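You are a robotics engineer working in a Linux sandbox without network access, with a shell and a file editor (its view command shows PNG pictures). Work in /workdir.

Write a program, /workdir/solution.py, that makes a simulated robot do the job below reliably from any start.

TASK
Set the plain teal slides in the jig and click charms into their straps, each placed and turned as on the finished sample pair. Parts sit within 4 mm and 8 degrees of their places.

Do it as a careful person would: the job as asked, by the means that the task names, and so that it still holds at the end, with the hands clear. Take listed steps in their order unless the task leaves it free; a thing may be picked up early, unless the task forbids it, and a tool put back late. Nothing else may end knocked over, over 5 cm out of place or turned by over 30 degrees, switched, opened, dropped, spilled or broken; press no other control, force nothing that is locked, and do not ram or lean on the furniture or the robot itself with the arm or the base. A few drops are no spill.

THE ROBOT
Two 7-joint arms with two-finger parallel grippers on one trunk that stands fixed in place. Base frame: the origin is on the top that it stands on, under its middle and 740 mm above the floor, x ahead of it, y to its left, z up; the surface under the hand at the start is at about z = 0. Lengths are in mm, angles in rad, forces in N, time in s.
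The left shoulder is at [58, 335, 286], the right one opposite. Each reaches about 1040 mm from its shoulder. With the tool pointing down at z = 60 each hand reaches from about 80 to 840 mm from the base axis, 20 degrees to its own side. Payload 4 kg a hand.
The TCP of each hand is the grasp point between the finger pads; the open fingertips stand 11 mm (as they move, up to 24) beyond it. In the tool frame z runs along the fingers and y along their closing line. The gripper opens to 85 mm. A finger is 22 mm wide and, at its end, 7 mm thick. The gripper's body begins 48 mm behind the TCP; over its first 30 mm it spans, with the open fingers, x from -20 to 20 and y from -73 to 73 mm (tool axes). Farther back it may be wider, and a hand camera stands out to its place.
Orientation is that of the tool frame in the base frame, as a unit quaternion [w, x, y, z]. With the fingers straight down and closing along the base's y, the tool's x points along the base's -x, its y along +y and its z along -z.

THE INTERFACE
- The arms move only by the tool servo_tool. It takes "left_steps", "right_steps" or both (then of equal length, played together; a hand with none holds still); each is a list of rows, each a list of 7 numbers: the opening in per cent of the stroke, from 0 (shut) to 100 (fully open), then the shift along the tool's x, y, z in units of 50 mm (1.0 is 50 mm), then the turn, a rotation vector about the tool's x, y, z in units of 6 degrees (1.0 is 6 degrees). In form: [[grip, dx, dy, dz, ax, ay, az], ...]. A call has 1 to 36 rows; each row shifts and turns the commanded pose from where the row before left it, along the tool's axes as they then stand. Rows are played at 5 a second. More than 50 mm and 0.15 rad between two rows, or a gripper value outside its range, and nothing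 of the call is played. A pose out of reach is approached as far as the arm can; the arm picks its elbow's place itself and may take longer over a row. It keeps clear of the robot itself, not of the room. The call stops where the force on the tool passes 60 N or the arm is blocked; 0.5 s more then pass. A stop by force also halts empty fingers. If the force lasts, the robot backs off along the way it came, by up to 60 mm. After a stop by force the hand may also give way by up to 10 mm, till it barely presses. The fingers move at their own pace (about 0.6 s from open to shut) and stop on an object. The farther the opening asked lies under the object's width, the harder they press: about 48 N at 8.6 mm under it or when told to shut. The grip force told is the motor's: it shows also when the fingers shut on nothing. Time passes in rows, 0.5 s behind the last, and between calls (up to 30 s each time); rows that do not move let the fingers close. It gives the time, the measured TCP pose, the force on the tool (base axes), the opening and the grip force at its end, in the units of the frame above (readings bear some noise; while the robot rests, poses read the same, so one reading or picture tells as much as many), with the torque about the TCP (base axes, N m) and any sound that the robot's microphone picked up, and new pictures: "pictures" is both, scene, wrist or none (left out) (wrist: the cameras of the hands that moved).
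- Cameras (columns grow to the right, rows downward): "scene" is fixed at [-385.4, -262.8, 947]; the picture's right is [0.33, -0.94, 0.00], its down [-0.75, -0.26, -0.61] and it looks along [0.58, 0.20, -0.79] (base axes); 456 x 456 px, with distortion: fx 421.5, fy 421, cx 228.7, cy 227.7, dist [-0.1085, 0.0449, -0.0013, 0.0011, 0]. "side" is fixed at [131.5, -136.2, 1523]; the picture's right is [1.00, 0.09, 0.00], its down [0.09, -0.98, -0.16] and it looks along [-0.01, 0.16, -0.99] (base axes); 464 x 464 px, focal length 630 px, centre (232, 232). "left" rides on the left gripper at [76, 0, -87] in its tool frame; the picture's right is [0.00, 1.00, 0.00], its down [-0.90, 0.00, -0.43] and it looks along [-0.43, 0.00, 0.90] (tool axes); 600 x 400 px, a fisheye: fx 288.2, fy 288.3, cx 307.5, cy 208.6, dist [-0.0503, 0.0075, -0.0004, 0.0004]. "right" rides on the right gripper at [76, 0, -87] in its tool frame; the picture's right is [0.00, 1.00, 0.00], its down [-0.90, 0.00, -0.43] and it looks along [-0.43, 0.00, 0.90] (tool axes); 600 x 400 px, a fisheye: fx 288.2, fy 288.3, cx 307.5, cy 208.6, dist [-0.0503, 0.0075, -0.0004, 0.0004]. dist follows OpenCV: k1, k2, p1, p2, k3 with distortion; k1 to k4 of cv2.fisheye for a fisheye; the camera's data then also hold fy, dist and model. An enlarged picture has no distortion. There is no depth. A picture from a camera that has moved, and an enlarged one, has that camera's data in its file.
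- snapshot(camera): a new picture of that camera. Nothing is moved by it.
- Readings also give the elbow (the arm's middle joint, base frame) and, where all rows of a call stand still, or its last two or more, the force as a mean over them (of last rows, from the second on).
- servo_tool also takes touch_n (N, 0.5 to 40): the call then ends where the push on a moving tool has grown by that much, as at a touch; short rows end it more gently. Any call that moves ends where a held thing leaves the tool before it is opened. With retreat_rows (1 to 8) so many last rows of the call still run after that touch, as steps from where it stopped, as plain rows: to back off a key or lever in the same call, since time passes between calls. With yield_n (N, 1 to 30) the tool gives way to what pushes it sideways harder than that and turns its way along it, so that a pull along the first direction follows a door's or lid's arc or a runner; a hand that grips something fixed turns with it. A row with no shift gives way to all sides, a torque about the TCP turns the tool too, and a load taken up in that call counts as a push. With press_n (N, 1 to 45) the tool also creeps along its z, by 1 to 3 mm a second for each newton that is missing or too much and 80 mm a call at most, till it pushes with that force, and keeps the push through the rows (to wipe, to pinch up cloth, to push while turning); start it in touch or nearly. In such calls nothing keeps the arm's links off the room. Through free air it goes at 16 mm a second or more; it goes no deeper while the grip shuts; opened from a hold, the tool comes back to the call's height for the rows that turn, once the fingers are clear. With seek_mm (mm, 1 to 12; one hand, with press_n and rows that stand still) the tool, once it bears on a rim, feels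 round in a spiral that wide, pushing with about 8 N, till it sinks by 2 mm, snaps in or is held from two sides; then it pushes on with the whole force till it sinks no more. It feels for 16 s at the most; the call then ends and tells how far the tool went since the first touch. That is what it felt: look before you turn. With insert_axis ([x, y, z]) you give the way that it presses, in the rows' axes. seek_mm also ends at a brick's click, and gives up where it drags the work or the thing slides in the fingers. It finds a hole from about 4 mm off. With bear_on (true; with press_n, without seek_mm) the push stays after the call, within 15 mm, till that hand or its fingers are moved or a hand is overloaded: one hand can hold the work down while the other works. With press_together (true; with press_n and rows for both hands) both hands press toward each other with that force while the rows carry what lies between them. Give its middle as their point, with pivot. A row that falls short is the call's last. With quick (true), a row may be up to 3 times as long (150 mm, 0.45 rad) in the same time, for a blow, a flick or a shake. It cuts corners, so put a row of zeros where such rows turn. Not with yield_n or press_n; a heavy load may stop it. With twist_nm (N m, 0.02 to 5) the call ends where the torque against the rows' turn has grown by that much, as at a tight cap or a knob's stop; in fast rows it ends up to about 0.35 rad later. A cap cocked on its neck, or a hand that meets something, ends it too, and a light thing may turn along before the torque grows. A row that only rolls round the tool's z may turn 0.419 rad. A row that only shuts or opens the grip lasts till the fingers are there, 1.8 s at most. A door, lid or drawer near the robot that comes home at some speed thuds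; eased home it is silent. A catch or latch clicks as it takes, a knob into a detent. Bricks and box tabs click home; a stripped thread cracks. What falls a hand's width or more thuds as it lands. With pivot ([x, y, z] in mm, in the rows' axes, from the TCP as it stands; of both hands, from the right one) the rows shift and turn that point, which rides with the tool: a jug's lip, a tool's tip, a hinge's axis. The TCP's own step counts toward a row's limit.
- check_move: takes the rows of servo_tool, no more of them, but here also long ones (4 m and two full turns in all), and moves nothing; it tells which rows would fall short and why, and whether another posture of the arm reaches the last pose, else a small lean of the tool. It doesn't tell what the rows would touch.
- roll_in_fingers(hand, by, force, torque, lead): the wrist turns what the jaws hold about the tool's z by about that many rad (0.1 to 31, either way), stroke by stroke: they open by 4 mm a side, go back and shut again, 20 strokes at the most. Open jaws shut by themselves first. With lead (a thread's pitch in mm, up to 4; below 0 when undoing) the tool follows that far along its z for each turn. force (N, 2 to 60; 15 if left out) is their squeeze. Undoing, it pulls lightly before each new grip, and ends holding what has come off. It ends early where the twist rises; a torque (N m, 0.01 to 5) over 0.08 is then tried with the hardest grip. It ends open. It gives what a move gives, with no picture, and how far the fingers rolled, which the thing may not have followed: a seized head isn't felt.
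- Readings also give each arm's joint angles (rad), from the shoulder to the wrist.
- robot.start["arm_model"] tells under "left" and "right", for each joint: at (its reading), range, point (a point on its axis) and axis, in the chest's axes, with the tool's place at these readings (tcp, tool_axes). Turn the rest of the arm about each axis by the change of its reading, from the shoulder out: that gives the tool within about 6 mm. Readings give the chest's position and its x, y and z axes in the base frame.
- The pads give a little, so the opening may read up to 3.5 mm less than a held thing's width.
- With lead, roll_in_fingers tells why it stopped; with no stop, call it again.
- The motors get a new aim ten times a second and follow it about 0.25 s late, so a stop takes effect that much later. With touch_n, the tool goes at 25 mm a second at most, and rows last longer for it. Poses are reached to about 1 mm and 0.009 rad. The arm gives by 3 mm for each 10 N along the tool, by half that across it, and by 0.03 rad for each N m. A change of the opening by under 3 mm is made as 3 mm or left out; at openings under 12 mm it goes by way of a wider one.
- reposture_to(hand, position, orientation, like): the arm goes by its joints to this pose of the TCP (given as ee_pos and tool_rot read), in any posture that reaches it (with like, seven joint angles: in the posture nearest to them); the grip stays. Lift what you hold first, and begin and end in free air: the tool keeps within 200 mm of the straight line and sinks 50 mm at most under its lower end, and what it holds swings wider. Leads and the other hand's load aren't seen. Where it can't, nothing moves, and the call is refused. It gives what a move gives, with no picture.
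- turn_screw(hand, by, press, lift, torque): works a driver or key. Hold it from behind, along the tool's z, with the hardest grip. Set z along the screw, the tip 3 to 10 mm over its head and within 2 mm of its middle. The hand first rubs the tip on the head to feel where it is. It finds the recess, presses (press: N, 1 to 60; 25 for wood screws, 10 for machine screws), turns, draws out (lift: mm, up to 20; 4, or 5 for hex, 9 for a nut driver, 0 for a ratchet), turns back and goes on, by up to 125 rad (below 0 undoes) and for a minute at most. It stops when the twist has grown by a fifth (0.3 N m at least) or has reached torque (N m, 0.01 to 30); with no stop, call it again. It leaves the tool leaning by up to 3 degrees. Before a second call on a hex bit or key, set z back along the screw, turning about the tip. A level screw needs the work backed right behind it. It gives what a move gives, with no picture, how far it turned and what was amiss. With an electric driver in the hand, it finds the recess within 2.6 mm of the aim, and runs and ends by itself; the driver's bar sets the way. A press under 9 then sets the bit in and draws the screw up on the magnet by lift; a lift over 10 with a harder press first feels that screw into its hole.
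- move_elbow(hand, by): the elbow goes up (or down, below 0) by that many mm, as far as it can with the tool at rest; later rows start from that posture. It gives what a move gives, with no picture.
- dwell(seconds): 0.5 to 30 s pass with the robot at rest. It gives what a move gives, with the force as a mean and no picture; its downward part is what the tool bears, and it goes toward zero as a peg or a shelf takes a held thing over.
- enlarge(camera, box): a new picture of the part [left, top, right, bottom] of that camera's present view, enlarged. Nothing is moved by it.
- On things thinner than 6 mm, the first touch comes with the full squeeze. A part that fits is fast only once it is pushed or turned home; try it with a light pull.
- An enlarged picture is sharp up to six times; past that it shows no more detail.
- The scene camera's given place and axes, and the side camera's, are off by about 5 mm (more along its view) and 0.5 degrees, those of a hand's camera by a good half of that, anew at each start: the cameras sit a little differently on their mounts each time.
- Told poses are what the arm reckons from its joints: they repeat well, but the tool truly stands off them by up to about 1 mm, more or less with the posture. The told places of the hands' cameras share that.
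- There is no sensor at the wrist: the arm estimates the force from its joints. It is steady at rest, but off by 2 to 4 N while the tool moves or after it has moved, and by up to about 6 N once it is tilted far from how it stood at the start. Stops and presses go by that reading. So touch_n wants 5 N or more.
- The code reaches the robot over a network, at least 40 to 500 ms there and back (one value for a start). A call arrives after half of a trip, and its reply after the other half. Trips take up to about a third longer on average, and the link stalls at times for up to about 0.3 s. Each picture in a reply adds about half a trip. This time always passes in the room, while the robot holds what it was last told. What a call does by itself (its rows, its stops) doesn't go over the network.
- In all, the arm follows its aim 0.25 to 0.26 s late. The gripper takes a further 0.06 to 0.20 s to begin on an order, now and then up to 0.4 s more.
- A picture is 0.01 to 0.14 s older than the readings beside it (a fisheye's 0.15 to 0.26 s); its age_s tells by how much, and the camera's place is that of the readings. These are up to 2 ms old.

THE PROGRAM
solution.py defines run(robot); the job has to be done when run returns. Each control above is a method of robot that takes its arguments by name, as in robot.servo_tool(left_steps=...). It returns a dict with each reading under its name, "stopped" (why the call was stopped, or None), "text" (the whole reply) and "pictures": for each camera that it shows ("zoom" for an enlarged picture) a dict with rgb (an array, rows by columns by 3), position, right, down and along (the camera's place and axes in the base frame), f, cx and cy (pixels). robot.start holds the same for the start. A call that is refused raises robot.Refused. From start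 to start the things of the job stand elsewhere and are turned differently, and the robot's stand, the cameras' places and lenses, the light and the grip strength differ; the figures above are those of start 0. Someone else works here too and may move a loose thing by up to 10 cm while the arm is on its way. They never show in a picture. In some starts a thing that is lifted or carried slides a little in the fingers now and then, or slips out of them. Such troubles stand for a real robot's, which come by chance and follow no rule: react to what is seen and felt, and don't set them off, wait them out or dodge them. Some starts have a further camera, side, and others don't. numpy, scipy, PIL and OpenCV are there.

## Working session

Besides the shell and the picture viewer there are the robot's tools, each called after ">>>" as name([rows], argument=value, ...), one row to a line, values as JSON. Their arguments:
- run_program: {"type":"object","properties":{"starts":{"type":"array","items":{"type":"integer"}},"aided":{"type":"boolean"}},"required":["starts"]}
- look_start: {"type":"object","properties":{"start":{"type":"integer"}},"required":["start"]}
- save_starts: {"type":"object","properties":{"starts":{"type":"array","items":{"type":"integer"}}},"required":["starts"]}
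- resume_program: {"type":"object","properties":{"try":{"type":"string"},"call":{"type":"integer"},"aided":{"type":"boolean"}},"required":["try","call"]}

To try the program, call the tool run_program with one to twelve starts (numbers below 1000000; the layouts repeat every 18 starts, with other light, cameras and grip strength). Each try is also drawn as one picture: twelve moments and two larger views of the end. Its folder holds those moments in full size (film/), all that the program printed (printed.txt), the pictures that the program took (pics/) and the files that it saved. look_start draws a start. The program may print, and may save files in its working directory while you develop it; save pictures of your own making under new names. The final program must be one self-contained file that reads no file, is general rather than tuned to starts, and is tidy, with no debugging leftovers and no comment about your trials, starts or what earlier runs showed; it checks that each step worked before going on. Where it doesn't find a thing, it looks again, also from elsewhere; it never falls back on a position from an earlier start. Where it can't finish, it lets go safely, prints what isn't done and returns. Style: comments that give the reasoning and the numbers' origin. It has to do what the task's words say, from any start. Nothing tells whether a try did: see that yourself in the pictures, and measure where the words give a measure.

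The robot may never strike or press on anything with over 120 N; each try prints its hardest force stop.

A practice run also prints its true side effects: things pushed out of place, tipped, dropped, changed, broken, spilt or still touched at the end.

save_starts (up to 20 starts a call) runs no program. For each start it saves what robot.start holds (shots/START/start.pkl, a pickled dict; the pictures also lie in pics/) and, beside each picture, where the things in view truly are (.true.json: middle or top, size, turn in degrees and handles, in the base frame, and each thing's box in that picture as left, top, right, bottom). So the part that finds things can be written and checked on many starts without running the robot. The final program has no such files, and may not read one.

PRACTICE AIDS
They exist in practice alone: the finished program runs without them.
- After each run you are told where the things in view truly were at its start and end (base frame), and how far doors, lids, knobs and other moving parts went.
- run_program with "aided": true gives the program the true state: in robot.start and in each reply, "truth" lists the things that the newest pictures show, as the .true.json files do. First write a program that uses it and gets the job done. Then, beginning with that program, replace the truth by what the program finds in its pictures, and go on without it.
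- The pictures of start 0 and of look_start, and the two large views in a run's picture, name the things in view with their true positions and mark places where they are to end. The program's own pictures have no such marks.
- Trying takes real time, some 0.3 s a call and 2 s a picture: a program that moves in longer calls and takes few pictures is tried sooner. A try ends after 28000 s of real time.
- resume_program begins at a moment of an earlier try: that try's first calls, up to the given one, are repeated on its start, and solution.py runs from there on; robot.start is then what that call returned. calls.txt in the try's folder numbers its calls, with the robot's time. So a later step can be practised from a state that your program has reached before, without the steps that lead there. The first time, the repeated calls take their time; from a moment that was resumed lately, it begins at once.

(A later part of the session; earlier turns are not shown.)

>>> run_program(starts=[27,29,31,33,34,35,19,25,32], aided=true)

```text
start 27: the program ran to its end; ended at 1011 s after 610 calls; force stops 0; side effects: none; picture: runs/030_start27/film.png
truly, at the start (base frame, mm): plain teal left-foot slide middle [273.0, 443.0, 30.0], turned -65.0 degrees; plain teal right-foot slide middle [271.0, 238.0, 30.0], turned 83.0 degrees; star charm middle [118.0, 15.0, 9.0], turned 138.0 degrees; heart charm middle [362.0, -85.0, 6.0], turned -71.0 degrees; fish charm middle [107.0, -223.0, 7.0], turned -178.0 degrees; flower charm middle [349.0, -275.0, 9.0], turned -176.0 degrees; flower charm middle [242.0, -299.0, 9.0], turned 18.0 degrees; star charm middle [498.0, -120.0, 9.0], turned 107.0 degrees; heart charm middle [216.0, -90.0, 8.0], turned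 159.0 degrees; fish charm middle [150.0, -114.0, 7.0], turned 176.0 degrees; cloud charm middle [415.0, -186.0, 15.0], turned -150.0 degrees; sample sign middle [584.0, -175.0, 46.0], turned -90.0 degrees; finished left-foot sample middle [575.0, 98.0, 38.0], turned -90.0 degrees; leaf charm middle [365.0, -135.0, 15.0], turned -75.0 degrees; finished right-foot sample middle [575.0, -8.0, 38.0], turned -90.0 degrees; charm rack middle [315.0, -160.0, 7.0], turned -90.0 degrees
truly, at the end (base frame, mm): plain teal left-foot slide middle [311.0, 99.0, 39.0], turned -91.0 degrees; plain teal right-foot slide middle [276.0, 9.0, 52.0], turned 65.0 degrees; star charm middle [311.0, -34.0, 28.0], turned -49.0 degrees; heart charm middle [361.0, 84.0, 70.0], turned -90.0 degrees; fish charm middle [279.0, -19.0, 28.0], turned 67.0 degrees; flower charm middle [325.0, 85.0, 70.0], turned -151.0 degrees; flower charm middle [308.0, -43.0, 56.0], turned -35.0 degrees; star charm middle [361.0, 113.0, 70.0], turned 125.0 degrees; heart charm middle [275.0, -28.0, 56.0], turned 63.0 degrees; fish charm middle [326.0, 114.0, 70.0], turned -92.0 degrees
[ 1.8  1.4 -0.2] [ 0.6 -0.4 -1.9] 0.96 359 0
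 508   849 shut 0.39 67.7 44.1
Setback: the right hand finds no way.
 524   900 inspect right [278.   70.9   0. ] 170
 527   902 inspect right [268.   8.  30.] 141
 527   902 flat [271.2  57.3   9. ] 63.6 [0.39, 0.33, 0.29, 0.28]
 530   906 inspect right [268.   8.  30.] 141
 530   906 flat [301.9  12.1   9. ] -118.6 [0.27, 0.26, 0.23, 0.19]
 533   909 inspect right [364. -44.  30.] 141
 533   909 flat [315.4   5.3   9. ] -112.1 [0.34, 0.31, 0.27, 0.27]
 536   912 inspect right [364. -44.  30.] 141
 536   912 flat [281.   48.9   9. ] 58.0 [0.44, 0.43, 0.37, 0.35]
 539   914 inspect right [400   0   0] 200
 542   918 inspect right [110   0   0] 200
 547   925 inspect left [400 300   0] 200
 550   928 inspect left [110 300   0] 200
 555   935 inspect right [ 400 -300    0] 200
 558   938 inspect right [ 110 -300    0] 200
 561   942 inspect right [690   0   0] 200
 566   949 inspect left [690 300   0] 200
 569   952 inspect left [400 600   0] 200
 572   957 inspect left [280.   0.  30.] 141
 572   957 flat [273.6  51.7   9. ] 60.6 [0.34, 0.29, 0.29, 0.25]
 575   961 inspect left [280.   0.  30.] 141
 575   961 flat [305.2   3.7   9. ] 9.5 [0.27, 0.27, 0.22, 0.21]
 578   964 inspect left [400   0   0] 200
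 581   968 inspect left [404. -12.  30.] 141
 581   968 flat [312.4  -9.9   9. ] 177.5 [0.25, 0.25, 0.2, 0.18]
 584   972 inspect left [404. -12.  30.] 141
 584   972 flat [325.4  11.1   9. ] -13.2 [0.24, 0.2, 0.19, 0.14]
 587   978 inspect left [110   0   0] 200
 590   982 inspect left [188.  60.  30.] 141
 590   982 flat [283.5  55.    9. ] -93.1 [0.27, 0.24, 0.24, 0.22]
 593   986 inspect left [188.  60.  30.] 141
 593   986 flat [312.5  27.    9. ] 58.1 [0.29, 0.29, 0.27, 0.25]
 596   990 inspect left [400 300   0] 200
 599   994 inspect left [110 300   0] 200
Setback: no slide is to be seen.
 602   999 inspect left [308.4 100.7  37. ] 135
 602   999 refit left slide [ 3.1 -0.4 -0. ] [-0.   0.  -0.7] 0.89 470 0
 602   999 refit Jig [-0.1 -1.  -0. ] [ 0.  -0.   0.2] 0.69 564 6
 602   999 misfit left slide [ 1.4  1.6 -0. ] -1.09 abs [311.6 100.3   9. ] [311.   45.7   0. ]
 602   999     truth plain teal left-foot slide [311.0, 99.0, 39.0] -91.0 0
 608  1006 check heart [-0.2 -0.2  0.3] 0.9 0.96
 608  1006 check flower [-0.1 -0.3  0.3] 0.2 0.98
 608  1006 check star [-0.2 -0.6  0.2] 0.1 0.97
 608  1006 check fish [-0.2 -0.7  0.1] -0.3 0.98
Not done: the right slide is not in the jig.
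 610  1011 real 2176 cpu 206

start 29: the program ran to its end; ended at 978 s after 519 calls; force stops 0; side effects: none; picture: runs/030_start29/film.png
truly, at the start (base frame, mm): plain teal left-foot slide middle [322.0, 338.0, 30.0], turned -68.0 degrees; plain teal right-foot slide middle [367.0, 161.0, 30.0], turned -90.0 degrees; star charm middle [444.0, -125.0, 8.0], turned 104.0 degrees; heart charm middle [101.0, -108.0, 8.0], turned 116.0 degrees; fish charm middle [483.0, -342.0, 7.0], turned -40.0 degrees; flower charm middle [472.0, -198.0, 9.0], turned 55.0 degrees; flower charm middle [393.0, -363.0, 9.0], turned -66.0 degrees; star charm middle [201.0, -323.0, 8.0], turned 92.0 degrees; heart charm middle [276.0, -184.0, 13.0], turned 3.0 degrees; fish charm middle [127.0, -48.0, 7.0], turned -87.0 degrees; finished left-foot sample middle [575.0, -2.0, 38.0], turned -90.0 degrees; sandal strap middle [485.0, -620.0, 35.0], turned -95.0 degrees; sample sign middle [584.0, -275.0, 46.0], turned -90.0 degrees; finished right-foot sample middle [575.0, -108.0, 38.0], turned -90.0 degrees; cloud charm middle [415.0, -286.0, 15.0], turned -150.0 degrees; left-foot massage sole middle [315.0, -545.0, 15.0], turned -92.0 degrees
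truly, at the end (base frame, mm): plain teal left-foot slide middle [312.0, -5.0, 39.0], turned -90.0 degrees; plain teal right-foot slide middle [309.0, -108.0, 39.0], turned -90.0 degrees; star charm middle [360.0, -121.0, 70.0], turned -19.0 degrees; heart charm middle [323.0, -93.0, 70.0], turned -88.0 degrees; fish charm middle [323.0, -122.0, 70.0], turned -91.0 degrees; flower charm middle [359.0, -93.0, 70.0], turned 91.0 degrees; flower charm middle [326.0, -19.0, 70.0], turned -31.0 degrees; star charm middle [363.0, 10.0, 70.0], turned -91.0 degrees; heart charm middle [361.0, -19.0, 70.0], turned -89.0 degrees; fish charm middle [326.0, 10.0, 70.0], turned -92.0 degrees
 38.0] -90.0 0
Setback: the right slide is not where it was.
 456   874 inspect left [471.1 269.3   0. ] 170
 459   877 inspect left [468. 264.  30.] 141
 459   877 flat [474.4 269.3   0. ] 47.3 [0.42, 0.34, 0.29, 0.22]
 459   877 slide -1 True [474.4 269.3   0. ] 47.31
 459   877 take right slide left -0.24 lean 0.0 width 70
 463   882 refit right slide [-1.8  0.7 -2.7] [ 0.4 -0.2 -2. ] 0.85 377 0
 466   889 shut 0.7 67.2 47.7
 470   896 refit right slide [ 2.6 -0.3 -0.4] [-0.6 -0.2  0.9] 0.12 349 6
 470   896     thought [ 307.4 -107.5   38.2]
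 470   896     truth plain teal right-foot slide [306.0, -107.0, 71.0] -89.0 0
 470   896     truth finished right-foot sample [575.0, -108.0, 38.0] -90.0 0
Setback: the right slide is not where it was.
 479   914 inspect left [470.5 269.9   0. ] 170
 482   916 inspect left [468. 264.  30.] 141
 482   916 flat [473.1 268.8   0. ] 47.4 [0.43, 0.34, 0.31, 0.25]
 482   916 slide -1 True [473.1 268.8   0. ] 47.43
 482   916 take right slide left -0.38 lean 8.0 width 70
 487   928 refit right slide [-3.6 -0.9 -1.1] [ 0.8 -0.8 -2. ] 0.87 448 0
 490   935   > servo_tool None ['heard: pop, pop']
 490   935 shut 0.86 67.6 47.9
 491   937   > servo_tool None ['heard: snap, snap']
 494   942 refit right slide [-0.   2.2  1.3] [ 0.7  1.2 -1. ] 0.94 360 0
 496   946 seat short 5.16
 502   954 inspect left [ 308.1 -107.7   37. ] 135
 502   954 refit right slide [ 0.5 -0.1 -0. ] [0.  0.  0.1] 0.79 468 6
 502   954 refit Jig [ 2.3 -0.3 -0. ] [-0. -0. -0.] 0.91 345 0
 502   954 misfit right slide [-1.8  0.2  0. ] 0.12 abs [ 308.6 -107.8    9. ] [311.1 -55.   -0. ]
 502   954     truth plain teal right-foot slide [309.0, -108.0, 39.0] -90.0 0
 505   958 inspect left [309.1  -5.5  37. ] 135
 505   958 refit left slide [ 2.2  0.6 -0. ] [-0.  -0.   1.4] 0.86 468 0
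 505   958 refit Jig [ 0.1 -0.5 -0. ] [ 0. -0.  0.] 0.87 395 0
 505   958 misfit left slide [ 0.9 -2.4  0. ] 0.29 abs [311.3  -4.9   9. ] [311.3 -55.5  -0. ]
 505   958     truth plain teal left-foot slide [312.0, -5.0, 39.0] -90.0 0
 511   965 check heart [-0.2 -0.1 -0.7] 0.6 0.98
 511   965 check flower [-0.4  0.1 -0.6] -1.4 0.96
 511   965 check star [-0.1 -0.3 -0.3] -1.2 0.96
 511   965 check fish [-0.1 -0.2 -0.5] -2.1 0.95
 517   972 check heart [-0.1 -0.2 -0.9] 1.9 0.93
 517   972 check flower [-0.3 -0.  -1.1] 0.1 0.95
 517   972 check star [-0.3  0.6 -0.9] -2.0 0.96
 517   972 check fish [-0.4  0.5 -0.9] -0.8 0.86
Both slides are finished.
 519   978 real 2021 cpu 157

start 31: the program ran to its end; ended at 1395 s after 677 calls; force stops 0; side effects: none; picture: runs/030_start31/film.png
truly, at the start (base frame, mm): plain teal left-foot slide middle [242.0, 385.0, 30.0], turned 92.0 degrees; plain teal right-foot slide middle [222.0, 214.0, 30.0], turned -90.0 degrees; star charm middle [61.0, -241.0, 9.0], turned -117.0 degrees; heart charm middle [285.0, -139.0, 8.0], turned -147.0 degrees; fish charm middle [234.0, -335.0, 7.0], turned -34.0 degrees; flower charm middle [437.0, -197.0, 9.0], turned -132.0 degrees; flower charm middle [101.0, 54.0, 9.0], turned 19.0 degrees; star charm middle [318.0, -289.0, 9.0], turned 93.0 degrees; heart charm middle [58.0, -90.0, 8.0], turned 74.0 degrees; fish charm middle [51.0, -167.0, 7.0], turned 61.0 degrees; finished left-foot sample middle [525.0, 48.0, 38.0], turned -90.0 degrees; finished right-foot sample middle [525.0, -58.0, 38.0], turned -90.0 degrees; sample sign middle [534.0, -225.0, 46.0], turned -90.0 degrees; cloud charm middle [365.0, -236.0, 15.0], turned -150.0 degrees; leaf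 charm middle [315.0, -185.0, 15.0], turned -75.0 degrees; charm rack middle [265.0, -210.0, 7.0], turned -90.0 degrees
truly, at the end (base frame, mm): plain teal left-foot slide middle [319.0, 151.0, 34.0], turned -92.0 degrees; plain teal right-foot slide middle [260.0, -57.0, 39.0], turned -90.0 degrees; star charm middle [311.0, -72.0, 70.0], turned -90.0 degrees; heart charm middle [368.0, 139.0, 67.0], turned -92.0 degrees; fish charm middle [333.0, 169.0, 63.0], turned -92.0 degrees; flower charm middle [332.0, 140.0, 67.0], turned -92.0 degrees; flower charm middle [310.0, -43.0, 70.0], turned 30.0 degrees; star charm middle [369.0, 168.0, 64.0], turned 125.0 degrees; heart charm middle [274.0, -42.0, 70.0], turned -90.0 degrees; fish charm middle [274.0, -72.0, 70.0], turned -90.0 degrees
141
 631  1322 flat [319.5 150.1  -0. ] -1.8 [0.53, 0.38, 0.35, 0.29]
 631  1322 slide 1 True [319.5 150.1  -0. ] -1.81
 631  1322 take left slide right -0.12 lean 0.0 width 70
 635  1329 refit left slide [ 1.3 -0.5 -0.5] [-0.5 -0.9  0.8] 0.33 355 6
 635  1329     thought [319.5 150.1  -0. ]
 635  1329     truth plain teal left-foot slide [319.0, 151.0, 34.0] -92.0 8
 635  1329     truth finished left-foot sample [525.0, 48.0, 38.0] -90.0 0
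Setback: the left slide is not where it was.
 639  1336 inspect right [319.5 150.1  -0. ] 170
 642  1339 inspect right [320. 156.  30.] 141
 642  1339 flat [319.4 150.4   0. ] -1.6 [0.5, 0.36, 0.34, 0.3]
 642  1339 slide 1 True [319.4 150.4   0. ] -1.57
 642  1339 take left slide right -0.19 lean 0.0 width 70
 646  1345 refit left slide [ 1.3 -1.  -0.5] [-0.7 -1.3  0.5] 0.35 356 6
 646  1345     thought [319.4 150.4   0. ]
 646  1345     truth plain teal left-foot slide [319.0, 151.0, 34.0] -92.0 8
 646  1345     truth finished left-foot sample [525.0, 48.0, 38.0] -90.0 0
Setback: the left slide is not where it was.
 650  1352 inspect right [319.4 150.4   0. ] 170
 653  1355 inspect right [320. 156.  30.] 141
 653  1355 flat [319.4 150.    0. ] -1.9 [0.56, 0.35, 0.34, 0.32]
 653  1355 slide 1 True [319.4 150.    0. ] -1.87
 653  1355 take left slide right -0.43 lean 10.0 width 70
 657  1362 refit left slide [-1.1  0.2 -2.4] [-0.2  1.6  3.1] 0.29 368 6
 657  1362     thought [319.4 150.    0. ]
 657  1362     truth plain teal left-foot slide [319.0, 151.0, 34.0] -92.0 8
 657  1362     truth finished left-foot sample [525.0, 48.0, 38.0] -90.0 0
Setback: the left slide is not where it was.
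 661  1369 inspect right [319.4 150.    0. ] 170
 664  1372 inspect right [320. 156.  30.] 141
 664  1372 flat [319.2 149.8   0. ] -1.8 [0.52, 0.33, 0.31, 0.3]
 664  1372 slide 1 True [319.2 149.8   0. ] -1.83
 664  1372 take left slide right -0.47 lean 13.0 width 70
 668  1378 refit left slide [-0.1 -1.7 -2.4] [-4.2  0.6  1.3] 0.26 378 6
 668  1378     thought [319.2 149.8   0. ]
 668  1378     truth plain teal left-foot slide [319.0, 151.0, 34.0] -92.0 8
 668  1378     truth finished left-foot sample [525.0, 48.0, 38.0] -90.0 0
Setback: the left slide is not where it was.
 675  1389 check heart [-0.9  1.4 -1.3] 1.3 0.94
 675  1389 check flower [-0.6  1.7 -1.6] 1.5 0.97
 675  1389 check star [-0.3  2.  -1.5] 1.3 0.94
 675  1389 check fish [-0.4  1.7 -1.5] 0.8 0.95
Not done: the left slide is not in the jig.
 677  1395 real 2621 cpu 237

start 33: the program ran to its end; ended at 840 s after 513 calls; force stops 0; side effects: none; picture: runs/030_start33/film.png
truly, at the start (base frame, mm): plain teal left-foot slide middle [322.0, 397.0, 30.0], turned -50.0 degrees; plain teal right-foot slide middle [205.0, 213.0, 30.0], turned -94.0 degrees; star charm middle [113.0, -45.0, 9.0], turned 145.0 degrees; heart charm middle [240.0, -334.0, 8.0], turned 49.0 degrees; fish charm middle [6.0, -100.0, 7.0], turned 73.0 degrees; flower charm middle [84.0, -100.0, 9.0], turned -50.0 degrees; flower charm middle [84.0, 58.0, 9.0], turned 151.0 degrees; star charm middle [63.0, -247.0, 9.0], turned -37.0 degrees; heart charm middle [226.0, -308.0, 11.0], turned 175.0 degrees; fish charm middle [444.0, -201.0, 7.0], turned 78.0 degrees; sample sign middle [534.0, -225.0, 46.0], turned -90.0 degrees; finished left-foot sample middle [525.0, 48.0, 38.0], turned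 -90.0 degrees; cloud charm middle [365.0, -236.0, 15.0], turned -150.0 degrees; finished right-foot sample middle [525.0, -58.0, 38.0], turned -90.0 degrees; leaf charm middle [315.0, -185.0, 15.0], turned -75.0 degrees; charm rack middle [265.0, -210.0, 7.0], turned -90.0 degrees
truly, at the end (base frame, mm): plain teal left-foot slide middle [261.0, 49.0, 39.0], turned -91.0 degrees; plain teal right-foot slide middle [260.0, -59.0, 39.0], turned -90.0 degrees; star charm middle [312.0, 64.0, 70.0], turned -91.0 degrees; heart charm middle [273.0, -44.0, 70.0], turned -89.0 degrees; fish charm middle [275.0, 64.0, 70.0], turned -91.0 degrees; flower charm middle [275.0, 35.0, 70.0], turned -31.0 degrees; flower charm middle [310.0, -44.0, 70.0], turned 91.0 degrees; star charm middle [310.0, -73.0, 70.0], turned -17.0 degrees; heart charm middle [310.0, 34.0, 70.0], turned -90.0 degrees; fish charm middle [274.0, -74.0, 70.0], turned -89.0 degrees
 423   703 press 20 [ 0.6 -0.7 -0.9] [-3.2  5.8 19.3] 0
 424   704   > servo_tool None ['heard: snap']
 424   704 press 28 [ 0.2 -0.4 -2.2] [-3.3  7.5 27.4] 1
 425   706 ===== the fish charm on the left slide
 425   706 plan: relocate
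 425   706 take fish charm left 1.67 lean 0.0 width 21.5
 429   713 refit fish charm [0.2 0.5 0.2] [-0.9 -0.1 -0. ] 0.9 176 0
 432   718 shut 0.77 21.2 48.4
 443   736 inspect left [320.8 209.6   0. ] 170
 450   741 charm fish [324. 214.  10.] 0.85 [320.5 211.6   6.9] [0.3 1.  0. ]
 450   741 plan: handover to left slide
 450   741 take fish charm right 0.91 lean 0.0 width 6.0
 456   761 refit fish charm [ 0.9 -2.4  0.8] [0.1 0.2 0.1] 0.92 158 0
 459   766 shut 0.38 6.0 46.1
 462   769 take fish charm left 1.82 lean 45.0 width 14.2
 466   776 refit fish charm [ 0.9  1.3 -1.3] [-0.7 -1.3  0.9] 0.97 150 0
 469   781 shut 1.31 14.0 47.3
 479   799 refit fish charm [ 1.   0.8 -0.6] [-1.4  1.1 -3. ] 0.92 120 0
 480   799 refit left slide [-0.5  1.7 -0. ] [-0.   0.   0.1] 1.0 26 0
 482   803 insert short 0.59 [-1.3  3.7  3.2] [0. 0. 0.]
 485   806 refit fish charm [-0.5  0.3 -0. ] [ 0.8 -0.3 -0.1] 0.99 150 0
 485   806 offset 1.3 0.9
 490   813 press 20 [ 0.3 -0.3 -1.1] [-1.1  3.6 19.8] 0
 491   815   > servo_tool None ['heard: snap']
 491   815 press 28 [-0.   0.  -2.1] [-2.   5.1 26. ] 1
 496   822 inspect left [259.2 -58.5  37. ] 135
 496   822 refit right slide [0.7 0.1 0. ] [-0.  -0.   0.5] 0.88 468 0
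 496   822 refit Jig [ 1.6  2.1 -0. ] [-0.  -0.  -0.1] 0.9 413 0
 496   822 misfit right slide [-0.6 -1.3 -0. ] 0.48 abs [259.9 -58.4   9. ] [261.4  -4.1  -0. ]
 496   822     truth plain teal right-foot slide [260.0, -59.0, 39.0] -90.0 0
 499   825 inspect left [259.5  50.2  37. ] 135
 499   825 refit left slide [1.4 0.2 0. ] [-0.  -0.  -0.3] 0.89 470 0
 499   825 refit Jig [-0.3  0.2  0. ] [ 0.  -0.  -0.1] 0.88 382 0
 499   825 misfit left slide [ 0.5  1.3 -0. ] -0.76 abs [260.9  50.4   9. ] [261.1  -3.9  -0. ]
 499   825     truth plain teal left-foot slide [261.0, 49.0, 39.0] -91.0 0
 505   829 check heart [-0.7  0.4 -0.2] 0.5 0.99
 505   829 check flower [-0.9  0.3 -0.4] -0.4 0.92
 505   829 check star [-0.7  0.1  0.2] 0.1 0.95
 505   829 check fish [-0.7  0.1 -0. ] -0.0 0.91
 511   835 check heart [-0.2  0.  -0.1] 0.7 0.89
 511   835 check flower [-0.2 -0.   0.3] -0.9 0.92
 511   835 check star [-0.4  0.4  0.3] -0.8 0.84
 511   835 check fish [-0.6  0.4 -0.3] -0.2 0.79
Both slides are finished.
 513   840 real 1834 cpu 191

start 34: the program ran to its end; ended at 904 s after 531 calls; force stops 0; side effects: none; picture: runs/030_start34/film.png
truly, at the start (base frame, mm): plain teal left-foot slide middle [361.0, 299.0, 30.0], turned 76.0 degrees; plain teal right-foot slide middle [271.0, 132.0, 30.0], turned -69.0 degrees; star charm middle [347.0, -408.0, 9.0], turned 131.0 degrees; heart charm middle [55.0, -197.0, 8.0], turned -139.0 degrees; fish charm middle [431.0, 102.0, 7.0], turned -84.0 degrees; flower charm middle [167.0, -16.0, 9.0], turned -78.0 degrees; flower charm middle [117.0, -118.0, 9.0], turned -74.0 degrees; star charm middle [438.0, -181.0, 9.0], turned -128.0 degrees; heart charm middle [487.0, -244.0, 11.0], turned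 156.0 degrees; fish charm middle [416.0, -358.0, 7.0], turned 159.0 degrees; cloud charm middle [415.0, -286.0, 15.0], turned -150.0 degrees; leaf charm middle [365.0, -235.0, 15.0], turned -75.0 degrees; sample sign middle [584.0, -275.0, 46.0], turned -90.0 degrees; charm rack middle [315.0, -260.0, 7.0], turned -90.0 degrees; finished right-foot sample middle [575.0, -108.0, 38.0], turned -90.0 degrees; left-foot massage sole middle [315.0, -545.0, 15.0], turned -92.0 degrees
truly, at the end (base frame, mm): plain teal left-foot slide middle [311.0, -1.0, 39.0], turned -90.0 degrees; plain teal right-foot slide middle [310.0, -109.0, 39.0], turned -90.0 degrees; star charm middle [361.0, 13.0, 70.0], turned -162.0 degrees; heart charm middle [361.0, -16.0, 70.0], turned -90.0 degrees; fish charm middle [325.0, 14.0, 70.0], turned -91.0 degrees; flower charm middle [325.0, -16.0, 70.0], turned -30.0 degrees; flower charm middle [360.0, -94.0, 70.0], turned -28.0 degrees; star charm middle [361.0, -124.0, 70.0], turned -162.0 degrees; heart charm middle [324.0, -94.0, 70.0], turned -89.0 degrees; fish charm middle [324.0, -124.0, 70.0], turned -91.0 degrees
n 45.0 width 14.2
 443   770 refit fish charm [-0.2  0.2 -0.1] [-0.1  0.4 -1.4] 0.95 149 0
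 446   776 shut 1.08 14.0 41.8
 454   787 refit fish charm [ 0.3 -0.8 -0.8] [ 0.3  0.2 -0.1] 0.88 110 0
 455   787 refit right slide [ 0.2 -0.2 -0. ] [-0.  0.  0.] 1.0 26 0
 457   791 insert short 0.72 [-1.8  0.4  3.1] [0. 0. 0.]
 460   794 refit fish charm [ 0.7 -0.5 -0. ] [ 0.1 -0.1 -1.3] 0.93 150 0
 460   794 offset 1.5 1.3
 465   801   > servo_tool None ['heard: snap']
 465   801 press 20 [-0.1 -0.7 -2.3] [-5.1  6.8 20.5] 1
 466   803 ===== the fish charm on the left slide
 466   803 plan: handover to left slide
 466   803 take fish charm right 0.91 lean 1.0 width 6.0
 473   816 refit fish charm [ 0.3  0.5 -0. ] [-0.   0.1  0.1] 0.94 160 0
 476   821 shut 0.72 6.0 40.3
 480   828 take fish charm left 1.9 lean 45.0 width 14.2
 485   840 refit fish charm [-0.6  0.1 -0.3] [ 0.  -0.9 -0.1] 0.95 150 0
 488   845 shut 0.52 14.0 41.8
 497   864 refit fish charm [ 0.8  0.5 -0. ] [0.1 0.6 0.1] 0.76 124 6
 498   864 refit left slide [ 0.2  1.3 -0. ] [-0.  0.  0.] 1.0 26 0
 500   869 insert short 1.39 [-1.4  1.9  4.9] [0. 0. 0.]
 503   872 refit fish charm [ 0.3 -0.5  0. ] [-0.2 -0.  -1.6] 0.98 149 0
 503   872 offset 1.4 1.6
 508   879   > servo_tool None ['heard: snap']
 508   879 press 20 [ 0.1  0.  -2.4] [-5.   3.7 19.6] 1
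 513   884 inspect left [ 309.  -108.1   37. ] 135
 513   884 refit right slide [-0.9 -1.1 -0. ] [0.  0.  0.3] 0.96 470 0
 513   884 refit Jig [-2.7 -0.8 -0. ] [-0.   0.  -0.1] 0.85 404 0
 513   884 misfit right slide [ 0.4 -0.8  0. ] 0.5 abs [ 308.2 -109.2    9. ] [308.5 -55.4  -0. ]
 513   884     truth plain teal right-foot slide [310.0, -109.0, 39.0] -90.0 0
 517   889 inspect left [310.   -0.2  37. ] 135
 517   889 refit left slide [ 0.3 -0.8 -0. ] [ 0.   0.  -0.1] 0.92 470 0
 517   889 refit Jig [ 1.4 -0.2 -0. ] [ 0. -0. -0.] 0.91 361 0
 517   889 misfit left slide [ 1.3  1.6 -0. ] 0.21 abs [310.4  -1.    9. ] [309.9 -55.6  -0. ]
 517   889     truth plain teal left-foot slide [311.0, -1.0, 39.0] -90.0 0
 523   893 check heart [ 0.3  0.3 -0.5] 0.1 0.98
 523   893 check flower [ 0.2  0.2 -0.3] -0.2 0.98
 523   893 check star [ 0.2 -0.1 -0.6] 0.0 0.98
 523   893 check fish [ 0.2 -0.1 -0.5] -1.7 0.98
 529   899 check heart [ 1.3 -0.  -0.9] 0.1 0.97
 529   899 check flower [ 1.4  0.1 -1.2] 1.4 0.93
 529   899 check star [ 1.4  0.2 -1. ] -0.4 0.98
 529   899 check fish [ 1.2  0.4 -0.9] -1.6 0.98
Both slides are finished.
 531   904 real 1973 cpu 202

start 35: the program ran to its end; ended at 1053 s after 630 calls; force stops 0; side effects: none; picture: runs/030_start35/film.png
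truly, at the start (base frame, mm): plain teal left-foot slide middle [307.0, 412.0, 30.0], turned 163.0 degrees; plain teal right-foot slide middle [334.0, 201.0, 30.0], turned -74.0 degrees; star charm middle [463.0, -325.0, 9.0], turned 137.0 degrees; heart charm middle [299.0, -347.0, 8.0], turned -45.0 degrees; fish charm middle [341.0, -278.0, 7.0], turned -28.0 degrees; flower charm middle [138.0, -34.0, 9.0], turned 142.0 degrees; flower charm middle [442.0, -119.0, 7.0], turned 34.0 degrees; star charm middle [307.0, -138.0, 11.0], turned 81.0 degrees; heart charm middle [254.0, -268.0, 14.0], turned 101.0 degrees; fish charm middle [493.0, -189.0, 7.0], turned -160.0 degrees; sandal strap middle [485.0, -570.0, 35.0], turned -95.0 degrees; left-foot massage sole middle [315.0, -495.0, 15.0], turned -92.0 degrees; cloud charm middle [415.0, -236.0, 15.0], turned -150.0 degrees; large red knob middle [372.0, -611.0, 12.0], turned -90.0 degrees; small white knob middle [324.0, -611.0, 11.0], turned -90.0 degrees; sample sign middle [584.0, -225.0, 46.0], turned -90.0 degrees
truly, at the end (base frame, mm): plain teal left-foot slide middle [312.0, 47.0, 39.0], turned -91.0 degrees; plain teal right-foot slide middle [312.0, -59.0, 39.0], turned -89.0 degrees; star charm middle [361.0, -74.0, 70.0], turned 126.0 degrees; heart charm middle [361.0, 31.0, 70.0], turned -89.0 degrees; fish charm middle [326.0, 62.0, 70.0], turned -92.0 degrees; flower charm middle [362.0, -44.0, 70.0], turned 150.0 degrees; flower charm middle [326.0, 32.0, 70.0], turned 89.0 degrees; star charm middle [362.0, 61.0, 70.0], turned 53.0 degrees; heart charm middle [325.0, -44.0, 70.0], turned -89.0 degrees; fish charm middle [326.0, -74.0, 70.0], turned -91.0 degrees
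h [ 300. -362.   10.] 0.63 [ 297.2 -364.1   10.6] [0.3 1.  0.1]
 554   925 plan: handover to left slide
 554   925 take fish charm right 0.36 lean 15.0 width 6.0
 559   948 refit fish charm [-0.2  1.4 -0.9] [-9.6  1.8  0.5] 0.45 137 6
 559   948     thought [ 297.2 -364.1   10.6]
 559   948     truth fish charm [297.0, -363.0, 7.0] 164.0 90
 559   948     truth fish charm [326.0, -74.0, 70.0] -91.0 0
Setback: the fish charm is not where it was.
 563   954 inspect right [ 297.2 -364.1    0. ] 170
 570   961 charm fish [ 298. -362.   10.] 0.95 [ 296.3 -364.1    7.3] [ 0.3  1.  -0. ]
 570   961 plan: handover to left slide
 570   961 take fish charm right 0.04 lean 15.0 width 6.0
 575   975 refit fish charm [ 1.4  0.3 -0.4] [0.  0.5 0.5] 0.89 96 0
 578   980 shut 0.74 6.1 42.8
 581   985 take fish charm left 1.47 lean 45.0 width 14.2
 587   995 refit fish charm [-0.1  0.4 -0.1] [ 0.8 -0.  -0.1] 0.97 159 0
 590  1001 shut 0.86 14.1 45.2
 597  1012 refit fish charm [ 0.6 -0.5 -0.5] [-0.3 -0.1 -0.2] 0.85 124 0
 598  1012 refit left slide [ 0.3 -0.2 -0. ] [ 0.  0. -0.] 1.0 26 0
 600  1016 insert short 0.93 [-0.3 -2.1  2.1] [0. 0. 0.]
 603  1020 refit fish charm [ 0.1 -0.4  0.1] [ 0.  -0.2 -1.4] 0.97 149 0
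 603  1020 offset 1.3 1.4
 608  1027   > servo_tool None ['heard: snap']
 608  1027 press 20 [ 0.3 -0.1 -2.4] [-3.6 -0.1 19.6] 1
 613  1033 inspect left [311.3 -58.9  37. ] 135
 613  1033 refit right slide [ 0.4 -0.7 -0. ] [-0.   0.   0.3] 0.95 470 0
 613  1033 refit Jig [ 0.7 -0.2 -0. ] [-0. -0. -0.] 0.9 382 0
 613  1033 misfit right slide [ 1.8 -1.5  0. ] 0.78 abs [311.7 -59.6   9. ] [310.6  -5.   -0. ]
 613  1033     truth plain teal right-foot slide [312.0, -59.0, 39.0] -89.0 0
 616  1036 inspect left [311.7  47.2  37. ] 135
 616  1036 refit left slide [ 0.2 -0.5 -0. ] [-0.  0. -0.] 0.93 470 0
 616  1036 refit Jig [ 0.1 -0.4 -0. ] [ 0. -0.  0.] 0.94 354 0
 616  1036 misfit left slide [ 1.9 -0.9  0. ] -0.8 abs [311.9  46.7   9. ] [310.8  -5.4  -0. ]
 616  1036     truth plain teal left-foot slide [312.0, 47.0, 39.0] -91.0 0
 622  1041 check heart [0.1 0.1 0.2] 0.0 0.98
 622  1041 check flower [0.  0.1 0.3] -0.4 0.98
 622  1041 check star [ 0.  -0.2  0. ] -0.0 0.97
 622  1041 check fish [ 0.  -0.3  0.1] -1.5 0.98
 628  1048 check heart [0.2 0.3 0. ] -0.2 0.86
 628  1048 check flower [-0.1 -0.  -0.2] -0.4 0.76
 628  1048 check star [-0.2  0.2 -0.1] -0.3 0.82
 628  1048 check fish [-0.2  0.4 -0.1] -1.8 0.76
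Both slides are finished.
 630  1053 real 2026 cpu 175

start 19: the program ran to its end; ended at 1135 s after 528 calls; force stops 0; side effects: none; picture: runs/030_start19/film.png
truly, at the start (base frame, mm): plain teal left-foot slide middle [450.0, 600.0, 30.0], turned -92.0 degrees; plain teal right-foot slide middle [312.0, 437.0, 30.0], turned 74.0 degrees; star charm middle [145.0, -2.0, 9.0], turned 122.0 degrees; heart charm middle [50.0, 192.0, 8.0], turned -43.0 degrees; fish charm middle [503.0, 38.0, 7.0], turned -136.0 degrees; flower charm middle [24.0, 83.0, 9.0], turned 157.0 degrees; flower charm middle [230.0, 115.0, 8.0], turned 127.0 degrees; star charm middle [375.0, -111.0, 9.0], turned 142.0 degrees; heart charm middle [157.0, 311.0, 8.0], turned 8.0 degrees; fish charm middle [334.0, -59.0, 7.0], turned -150.0 degrees; leaf charm middle [365.0, 65.0, 15.0], turned -75.0 degrees; cloud charm middle [415.0, 14.0, 15.0], turned -150.0 degrees; charm rack middle [315.0, 40.0, 7.0], turned -90.0 degrees; finished left-foot sample middle [575.0, 298.0, 38.0], turned -90.0 degrees; sample sign middle [584.0, 25.0, 46.0], turned -90.0 degrees; finished right-foot sample middle [575.0, 192.0, 38.0], turned -90.0 degrees
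truly, at the end (base frame, mm): plain teal left-foot slide middle [311.0, 296.0, 39.0], turned -90.0 degrees; plain teal right-foot slide middle [311.0, 195.0, 39.0], turned -90.0 degrees; star charm middle [362.0, 311.0, 70.0], turned -162.0 degrees; heart charm middle [325.0, 209.0, 70.0], turned -90.0 degrees; fish charm middle [326.0, 180.0, 70.0], turned -91.0 degrees; flower charm middle [362.0, 209.0, 70.0], turned 151.0 degrees; flower charm middle [326.0, 282.0, 70.0], turned -149.0 degrees; star charm middle [362.0, 179.0, 70.0], turned -162.0 degrees; heart charm middle [361.0, 282.0, 70.0], turned -89.0 degrees; fish charm middle [326.0, 312.0, 70.0], turned -91.0 degrees
e
 437   946 take fish charm left 0.91 lean 0.0 width 6.0
 444   961 refit fish charm [ 0.  -0.5 -0.4] [ 0.1 -0.3  0.1] 0.94 95 0
 447   968 shut 0.84 6.0 35.0
 451   980 take fish charm right 1.62 lean 45.0 width 14.2
 456   991 refit fish charm [-0.2  0.7  0.7] [-0.2  0.4  0.8] 0.97 158 0
 459   998 shut 0.93 14.0 37.3
 470  1027 refit fish charm [-0.1 -0.3 -0.6] [ 0.4 -0.  -1.4] 0.92 109 0
 471  1027 refit left slide [ 0.7 -0.3 -0. ] [ 0.  0. -0.] 1.0 26 0
 473  1032 insert short 2.02 [-2.6  1.1  6.1] [0. 0. 0.]
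 476  1036 refit fish charm [ 0.2 -0.4  0.4] [ 0.9 -0.3 -0.8] 0.97 149 0
 476  1036 offset 1.7 1.2
 481  1046   > servo_tool None ['heard: snap']
 481  1046 press 20 [-0.2 -0.  -2.5] [-4.3 -5.6 19.7] 1
 486  1053 inspect right [310.6 193.8  37. ] 135
 486  1053 refit right slide [ 0.1  1.1 -0. ] [-0.   0.   0.1] 0.92 469 0
 486  1053 refit Jig [-0.9  1.   0. ] [0.  0.  0.4] 0.93 307 0
 486  1053 misfit right slide [1.5 2.4 0. ] -0.12 abs [310.7 194.9   9. ] [309.7 245.6  -0. ]
 486  1053     truth plain teal right-foot slide [311.0, 195.0, 39.0] -90.0 0
 492  1066 inspect left [311.4 296.4  37. ] 135
 492  1066 refit left slide [ 0.2  0.7 -0. ] [-0.   0.  -0.2] 0.94 470 0
 492  1066 refit Jig [ 0.5 -0.2 -0. ] [ 0.  -0.  -0.3] 0.95 324 0
 492  1066 misfit left slide [ 2.2 -1.3 -0. ] -0.87 abs [311.6 297.1   9. ] [310.2 245.4  -0. ]
 492  1066     truth plain teal left-foot slide [312.0, 296.0, 39.0] -91.0 0
 492  1066 take left slide right -0.1 lean 0.0 width 70
 498  1081 refit left slide [-1.1 -1.8 -0.4] [-0.5 -0.3  0.3] 0.92 459 0
 501  1089 shut 1.12 67.2 36.7
 505  1092 refit left slide [-0.7  0.8 -0.6] [0.9 0.5 0. ] 0.92 379 0
 507  1097 seat short 2.15
 514  1113 inspect left [308.3 296.6  37. ] 135
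 514  1113 refit left slide [ 2.8  0.6 -0. ] [-0.  -0.  -0.3] 0.93 469 0
 514  1113 refit Jig [ 0.  -0.1 -0. ] [ 0. -0. -0.] 0.95 323 0
 514  1113 misfit left slide [ 1.7 -1.1  0. ] 0.11 abs [311.1 297.2   9. ] [310.2 245.3  -0. ]
 514  1113     truth plain teal left-foot slide [311.0, 296.0, 39.0] -90.0 0
 520  1121 check heart [ 0.4 -0.1  0.5] 0.5 0.98
 520  1121 check flower [0.3 0.2 0.4] 0.5 0.98
 520  1121 check star [ 0.3 -0.5  0.5] 0.3 0.98
 520  1121 check fish [ 0.4 -0.4  0.4] -0.6 0.97
 526  1129 check heart [ 0.6 -0.2 -0.6] -0.2 0.99
 526  1129 check flower [ 0.6 -0.3 -0.5] 0.4 0.91
 526  1129 check star [ 0.4 -0.1 -0.6] -0.3 0.95
 526  1129 check fish [ 0.3  0.  -0.6] -0.9 0.91
Both slides are finished.
 528  1135 real 2106 cpu 197

start 25: the program ran to its end; ended at 915 s after 572 calls; force stops 0; side effects: none; picture: runs/030_start25/film.png
truly, at the start (base frame, mm): plain teal left-foot slide middle [189.0, 668.0, 30.0], turned -38.0 degrees; plain teal right-foot slide middle [249.0, 434.0, 30.0], turned -104.0 degrees; star charm middle [130.0, 237.0, 9.0], turned 58.0 degrees; heart charm middle [88.0, 188.0, 8.0], turned -161.0 degrees; fish charm middle [20.0, 162.0, 7.0], turned -16.0 degrees; flower charm middle [121.0, 13.0, 9.0], turned 63.0 degrees; flower charm middle [147.0, 220.0, 9.0], turned 57.0 degrees; star charm middle [359.0, -112.0, 9.0], turned 50.0 degrees; heart charm middle [445.0, 126.0, 7.0], turned 68.0 degrees; fish charm middle [348.0, -66.0, 7.0], turned -109.0 degrees; leaf charm middle [365.0, 65.0, 15.0], turned -75.0 degrees; cloud charm middle [415.0, 14.0, 15.0], turned -150.0 degrees; charm rack middle [315.0, 40.0, 7.0], turned -90.0 degrees; finished left-foot sample middle [575.0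, 298.0, 38.0], turned -90.0 degrees; sample sign middle [584.0, 25.0, 46.0], turned -90.0 degrees; finished right-foot sample middle [575.0, 192.0, 38.0], turned -90.0 degrees
truly, at the end (base frame, mm): plain teal left-foot slide middle [309.0, 297.0, 39.0], turned -92.0 degrees; plain teal right-foot slide middle [310.0, 192.0, 39.0], turned -90.0 degrees; star charm middle [360.0, 311.0, 70.0], turned -19.0 degrees; heart charm middle [324.0, 206.0, 70.0], turned -90.0 degrees; fish charm middle [324.0, 177.0, 70.0], turned -91.0 degrees; flower charm middle [360.0, 206.0, 70.0], turned 90.0 degrees; flower charm middle [322.0, 282.0, 70.0], turned 89.0 degrees; star charm middle [360.0, 177.0, 70.0], turned 54.0 degrees; heart charm middle [358.0, 281.0, 70.0], turned -89.0 degrees; fish charm middle [323.0, 311.0, 70.0], turned -91.0 degrees
.97 149 0
 478   780 offset 1.2 1.2
 483   788   > servo_tool None ['heard: snap']
 483   788 press 20 [-0.2 -0.5 -2.1] [-2.1  3.4 20.9] 1
 484   789 ===== the fish charm on the left slide
 484   789 plan: handover to left slide
 484   789 take fish charm left 0.94 lean 0.0 width 6.0
 488   794 refit fish charm [ 0.6  0.8 -0.2] [-0.9 -0.4  0.5] 0.95 92 0
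 491   799 shut 0.71 0.0 29.6
Setback: the fingers shut to 0.0 mm on the fish charm.
 497   807 inspect left [345.3 -64.2   0. ] 170
 503   811 charm fish [348. -44.  10.] 0.97 [345.3 -45.3   7.3] [ 0.4  0.9 -0. ]
 503   811 plan: handover to left slide
 503   811 take fish charm left 0.84 lean 0.0 width 6.0
 508   820 refit fish charm [ 0.7  0.6 -0. ] [1.  0.8 0.6] 0.94 95 0
 511   825 shut 1.22 6.0 35.7
 515   834 take fish charm right 1.38 lean 45.0 width 14.2
 519   840 refit fish charm [ 0.4 -0.5  0.2] [ 0.5  0.5 -1.5] 0.96 151 0
 522   845 shut 1.14 14.0 36.8
 536   870 refit fish charm [ 1.1  0.8 -0.7] [ 0.6 -0.4 -5.2] 0.91 105 0
 537   870 refit left slide [ 1.3 -3.   0. ] [ 0.   0.  -0.2] 1.0 14 2
 539   874 insert short 1.47 [-0.8 -0.8  1.8] [0. 0. 0.]
 542   877 refit fish charm [-0.2  0.   0.3] [ 0.7 -0.   0. ] 0.89 158 0
 542   877 offset 1.5 0.7
 547   884   > servo_tool None ['heard: snap']
 547   884 press 20 [-0.2  0.8 -2.1] [-3.2 -7.  19.7] 1
 552   889 inspect right [308.  192.8  37. ] 135
 552   889 refit right slide [ 1.2 -2.  -0. ] [-0.   0.  -0.2] 0.91 467 0
 552   889 refit Jig [-0.2 -0.2 -0. ] [0.  0.  0.1] 0.91 343 0
 552   889 misfit right slide [ 0.3 -0.2  0. ] 0.11 abs [309.3 190.8   9. ] [309.8 244.   -0. ]
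 552   889     truth plain teal right-foot slide [310.0, 192.0, 39.0] -90.0 0
 558   900 inspect left [308.1 295.9  37. ] 135
 558   900 refit left slide [-0.7  2.2 -0. ] [-0.  -0.   0.6] 0.93 470 0
 558   900 refit Jig [-0.8  2.  -0. ] [ 0. -0.  0.] 0.94 361 0
 558   900 misfit left slide [-0.9 -0.9 -0. ] -1.62 abs [307.4 298.1   9. ] [309.1 246.   -0. ]
 558   900     truth plain teal left-foot slide [309.0, 297.0, 39.0] -92.0 0
 564   905 check heart [ 0.6 -0.1 -1.1] 2.2 0.99
 564   905 check flower [ 0.3 -0.1 -1. ] -0.0 0.97
 564   905 check star [ 0.5 -0.4 -1.1] -0.3 1.0
 564   905 check fish [ 0.4 -0.5 -1. ] -0.6 0.96
 570   911 check heart [-0.1  1.2  1.8] -0.5 0.81
 570   911 check flower [-0.6  0.8  1.6] -0.3 0.83
 570   911 check star [-0.7  1.5  1.7] -0.0 0.77
 570   911 check fish [-0.3  1.7  1.9] -1.2 0.87
Both slides are finished.
 572   915 real 1884 cpu 178

start 32: the program ran to its end; ended at 872 s after 459 calls; force stops 0; side effects: none; picture: runs/030_start32/film.png
truly, at the start (base frame, mm): plain teal left-foot slide middle [258.0, 350.0, 30.0], turned 45.0 degrees; plain teal right-foot slide middle [249.0, 135.0, 30.0], turned -82.0 degrees; star charm middle [123.0, -259.0, 9.0], turned -46.0 degrees; heart charm middle [504.0, -257.0, 8.0], turned -115.0 degrees; fish charm middle [395.0, -189.0, 7.0], turned 159.0 degrees; flower charm middle [69.0, -64.0, 9.0], turned 20.0 degrees; flower charm middle [193.0, -360.0, 9.0], turned 5.0 degrees; star charm middle [380.0, -357.0, 9.0], turned 162.0 degrees; heart charm middle [124.0, -119.0, 11.0], turned -119.0 degrees; fish charm middle [315.0, -194.0, 9.0], turned -27.0 degrees; sandal strap middle [485.0, -620.0, 35.0], turned -95.0 degrees; left-foot massage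 sole middle [315.0, -545.0, 15.0], turned -92.0 degrees; large red knob middle [372.0, -661.0, 12.0], turned -90.0 degrees; small white knob middle [324.0, -661.0, 11.0], turned -90.0 degrees; cloud charm middle [415.0, -286.0, 15.0], turned -150.0 degrees; sample sign middle [584.0, -275.0, 46.0], turned -90.0 degrees
truly, at the end (base frame, mm): plain teal left-foot slide middle [312.0, 0.0, 39.0], turned -91.0 degrees; plain teal right-foot slide middle [311.0, -108.0, 39.0], turned -90.0 degrees; star charm middle [361.0, -122.0, 70.0], turned -18.0 degrees; heart charm middle [362.0, -15.0, 70.0], turned -90.0 degrees; fish charm middle [325.0, -123.0, 70.0], turned -92.0 degrees; flower charm middle [326.0, -15.0, 70.0], turned 29.0 degrees; flower charm middle [361.0, -93.0, 70.0], turned 89.0 degrees; star charm middle [363.0, 13.0, 70.0], turned -163.0 degrees; heart charm middle [324.0, -93.0, 70.0], turned -90.0 degrees; fish charm middle [327.0, 15.0, 70.0], turned -91.0 degrees
0 refit fish charm [-0.1 -0.8  0. ] [-0.1  0.2 -0.1] 0.96 159 0
 387   746 shut 0.62 5.9 32.6
 391   753 take fish charm left 1.86 lean 45.0 width 14.2
 395   762 refit fish charm [0.1 0.  0.1] [-1.5 -1.  -2.3] 0.97 148 0
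 398   768 shut 0.35 14.0 33.3
 406   789 refit fish charm [ 0.1  0.3 -0.3] [0.  0.7 0.1] 0.92 114 0
 407   789 refit right slide [ 1.7 -0.1 -0. ] [-0.   0.   0.1] 1.0 26 0
 409   794 insert short 1.36 [-1.1 -3.2  3.7] [0. 0. 0.]
 412   797 refit fish charm [ 0.4 -0.  -0.1] [-0.5  0.2 -1.9] 0.95 148 0
 412   797 offset 1.2 2.0
 417   805 press 20 [ 0.3 -0.1 -1.1] [-2.2  1.6 18.9] 0
 418   807   > servo_tool None ['heard: snap']
 418   807 press 28 [ 0.1  0.1 -2.1] [-4.8  5.6 28.2] 1
 423   814 inspect left [ 311.1 -109.2   37. ] 135
 423   814 refit right slide [ 0.1 -0.5 -0. ] [ 0.   0.  -0.7] 0.89 469 0
 423   814 refit Jig [ 1.4  1.5 -0. ] [ 0.  -0.  -0.3] 0.74 387 6
 423   814 misfit right slide [ 2.  -2.4 -0. ] -0.31 abs [ 311.1 -109.7    9. ] [310.1 -54.3  -0. ]
 423   814     truth plain teal right-foot slide [312.0, -110.0, 39.0] -90.0 0
 423   814 take right slide left -0.07 lean 0.0 width 70
 427   824 refit right slide [-0.5  0.1 -0.7] [ 0.1 -0.2  0.2] 0.89 459 0
 430   832 shut 0.42 66.7 33.6
 434   835 refit right slide [0.2 0.5 0.5] [ 0.1  0.2 -0. ] 0.92 366 0
 436   840 seat short 2.82
 442   847 inspect left [ 308.7 -107.2   37. ] 135
 442   847 refit right slide [ 0.4 -0.4 -0. ] [-0.  -0.  -0.1] 0.83 468 0
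 442   847 refit Jig [-0.3 -0.3 -0. ] [-0.  -0.   0.2] 0.88 387 0
 442   847 misfit right slide [0.1 0.  0. ] -0.07 abs [ 309.1 -107.5    9. ] [309.7 -54.5  -0. ]
 442   847     truth plain teal right-foot slide [311.0, -108.0, 39.0] -90.0 0
 445   851 inspect left [310.8  -1.5  37. ] 135
 445   851 refit left slide [-0.6  1.7 -0. ] [-0.   0.  -0.1] 0.87 469 0
 445   851 refit Jig [-0.5 -0.4 -0. ] [-0.  0. -0.] 0.88 360 0
 445   851 misfit left slide [1.8 2.1 0. ] -0.69 abs [310.2   0.2   9. ] [309.3 -54.9  -0. ]
 445   851     truth plain teal left-foot slide [312.0, 0.0, 39.0] -91.0 0
 451   858 check heart [0.2 0.4 0.8] 0.8 0.99
 451   858 check flower [0.1 0.4 0.8] -0.4 0.94
 451   858 check star [-0.1 -0.2  1. ] -0.1 0.97
 451   858 check fish [ 0.3 -0.2  0.8] -0.2 0.94
 457   865 check heart [ 0.  -0.1  0.4] 0.0 0.98
 457   865 check flower [-0.2 -0.1  0.5] -0.3 0.98
 457   865 check star [-0.2  0.4  0.5] 0.4 0.97
 457   865 check fish [0.  0.4 0.4] -1.8 0.97
Both slides are finished.
 459   871 real 1747 cpu 152
```

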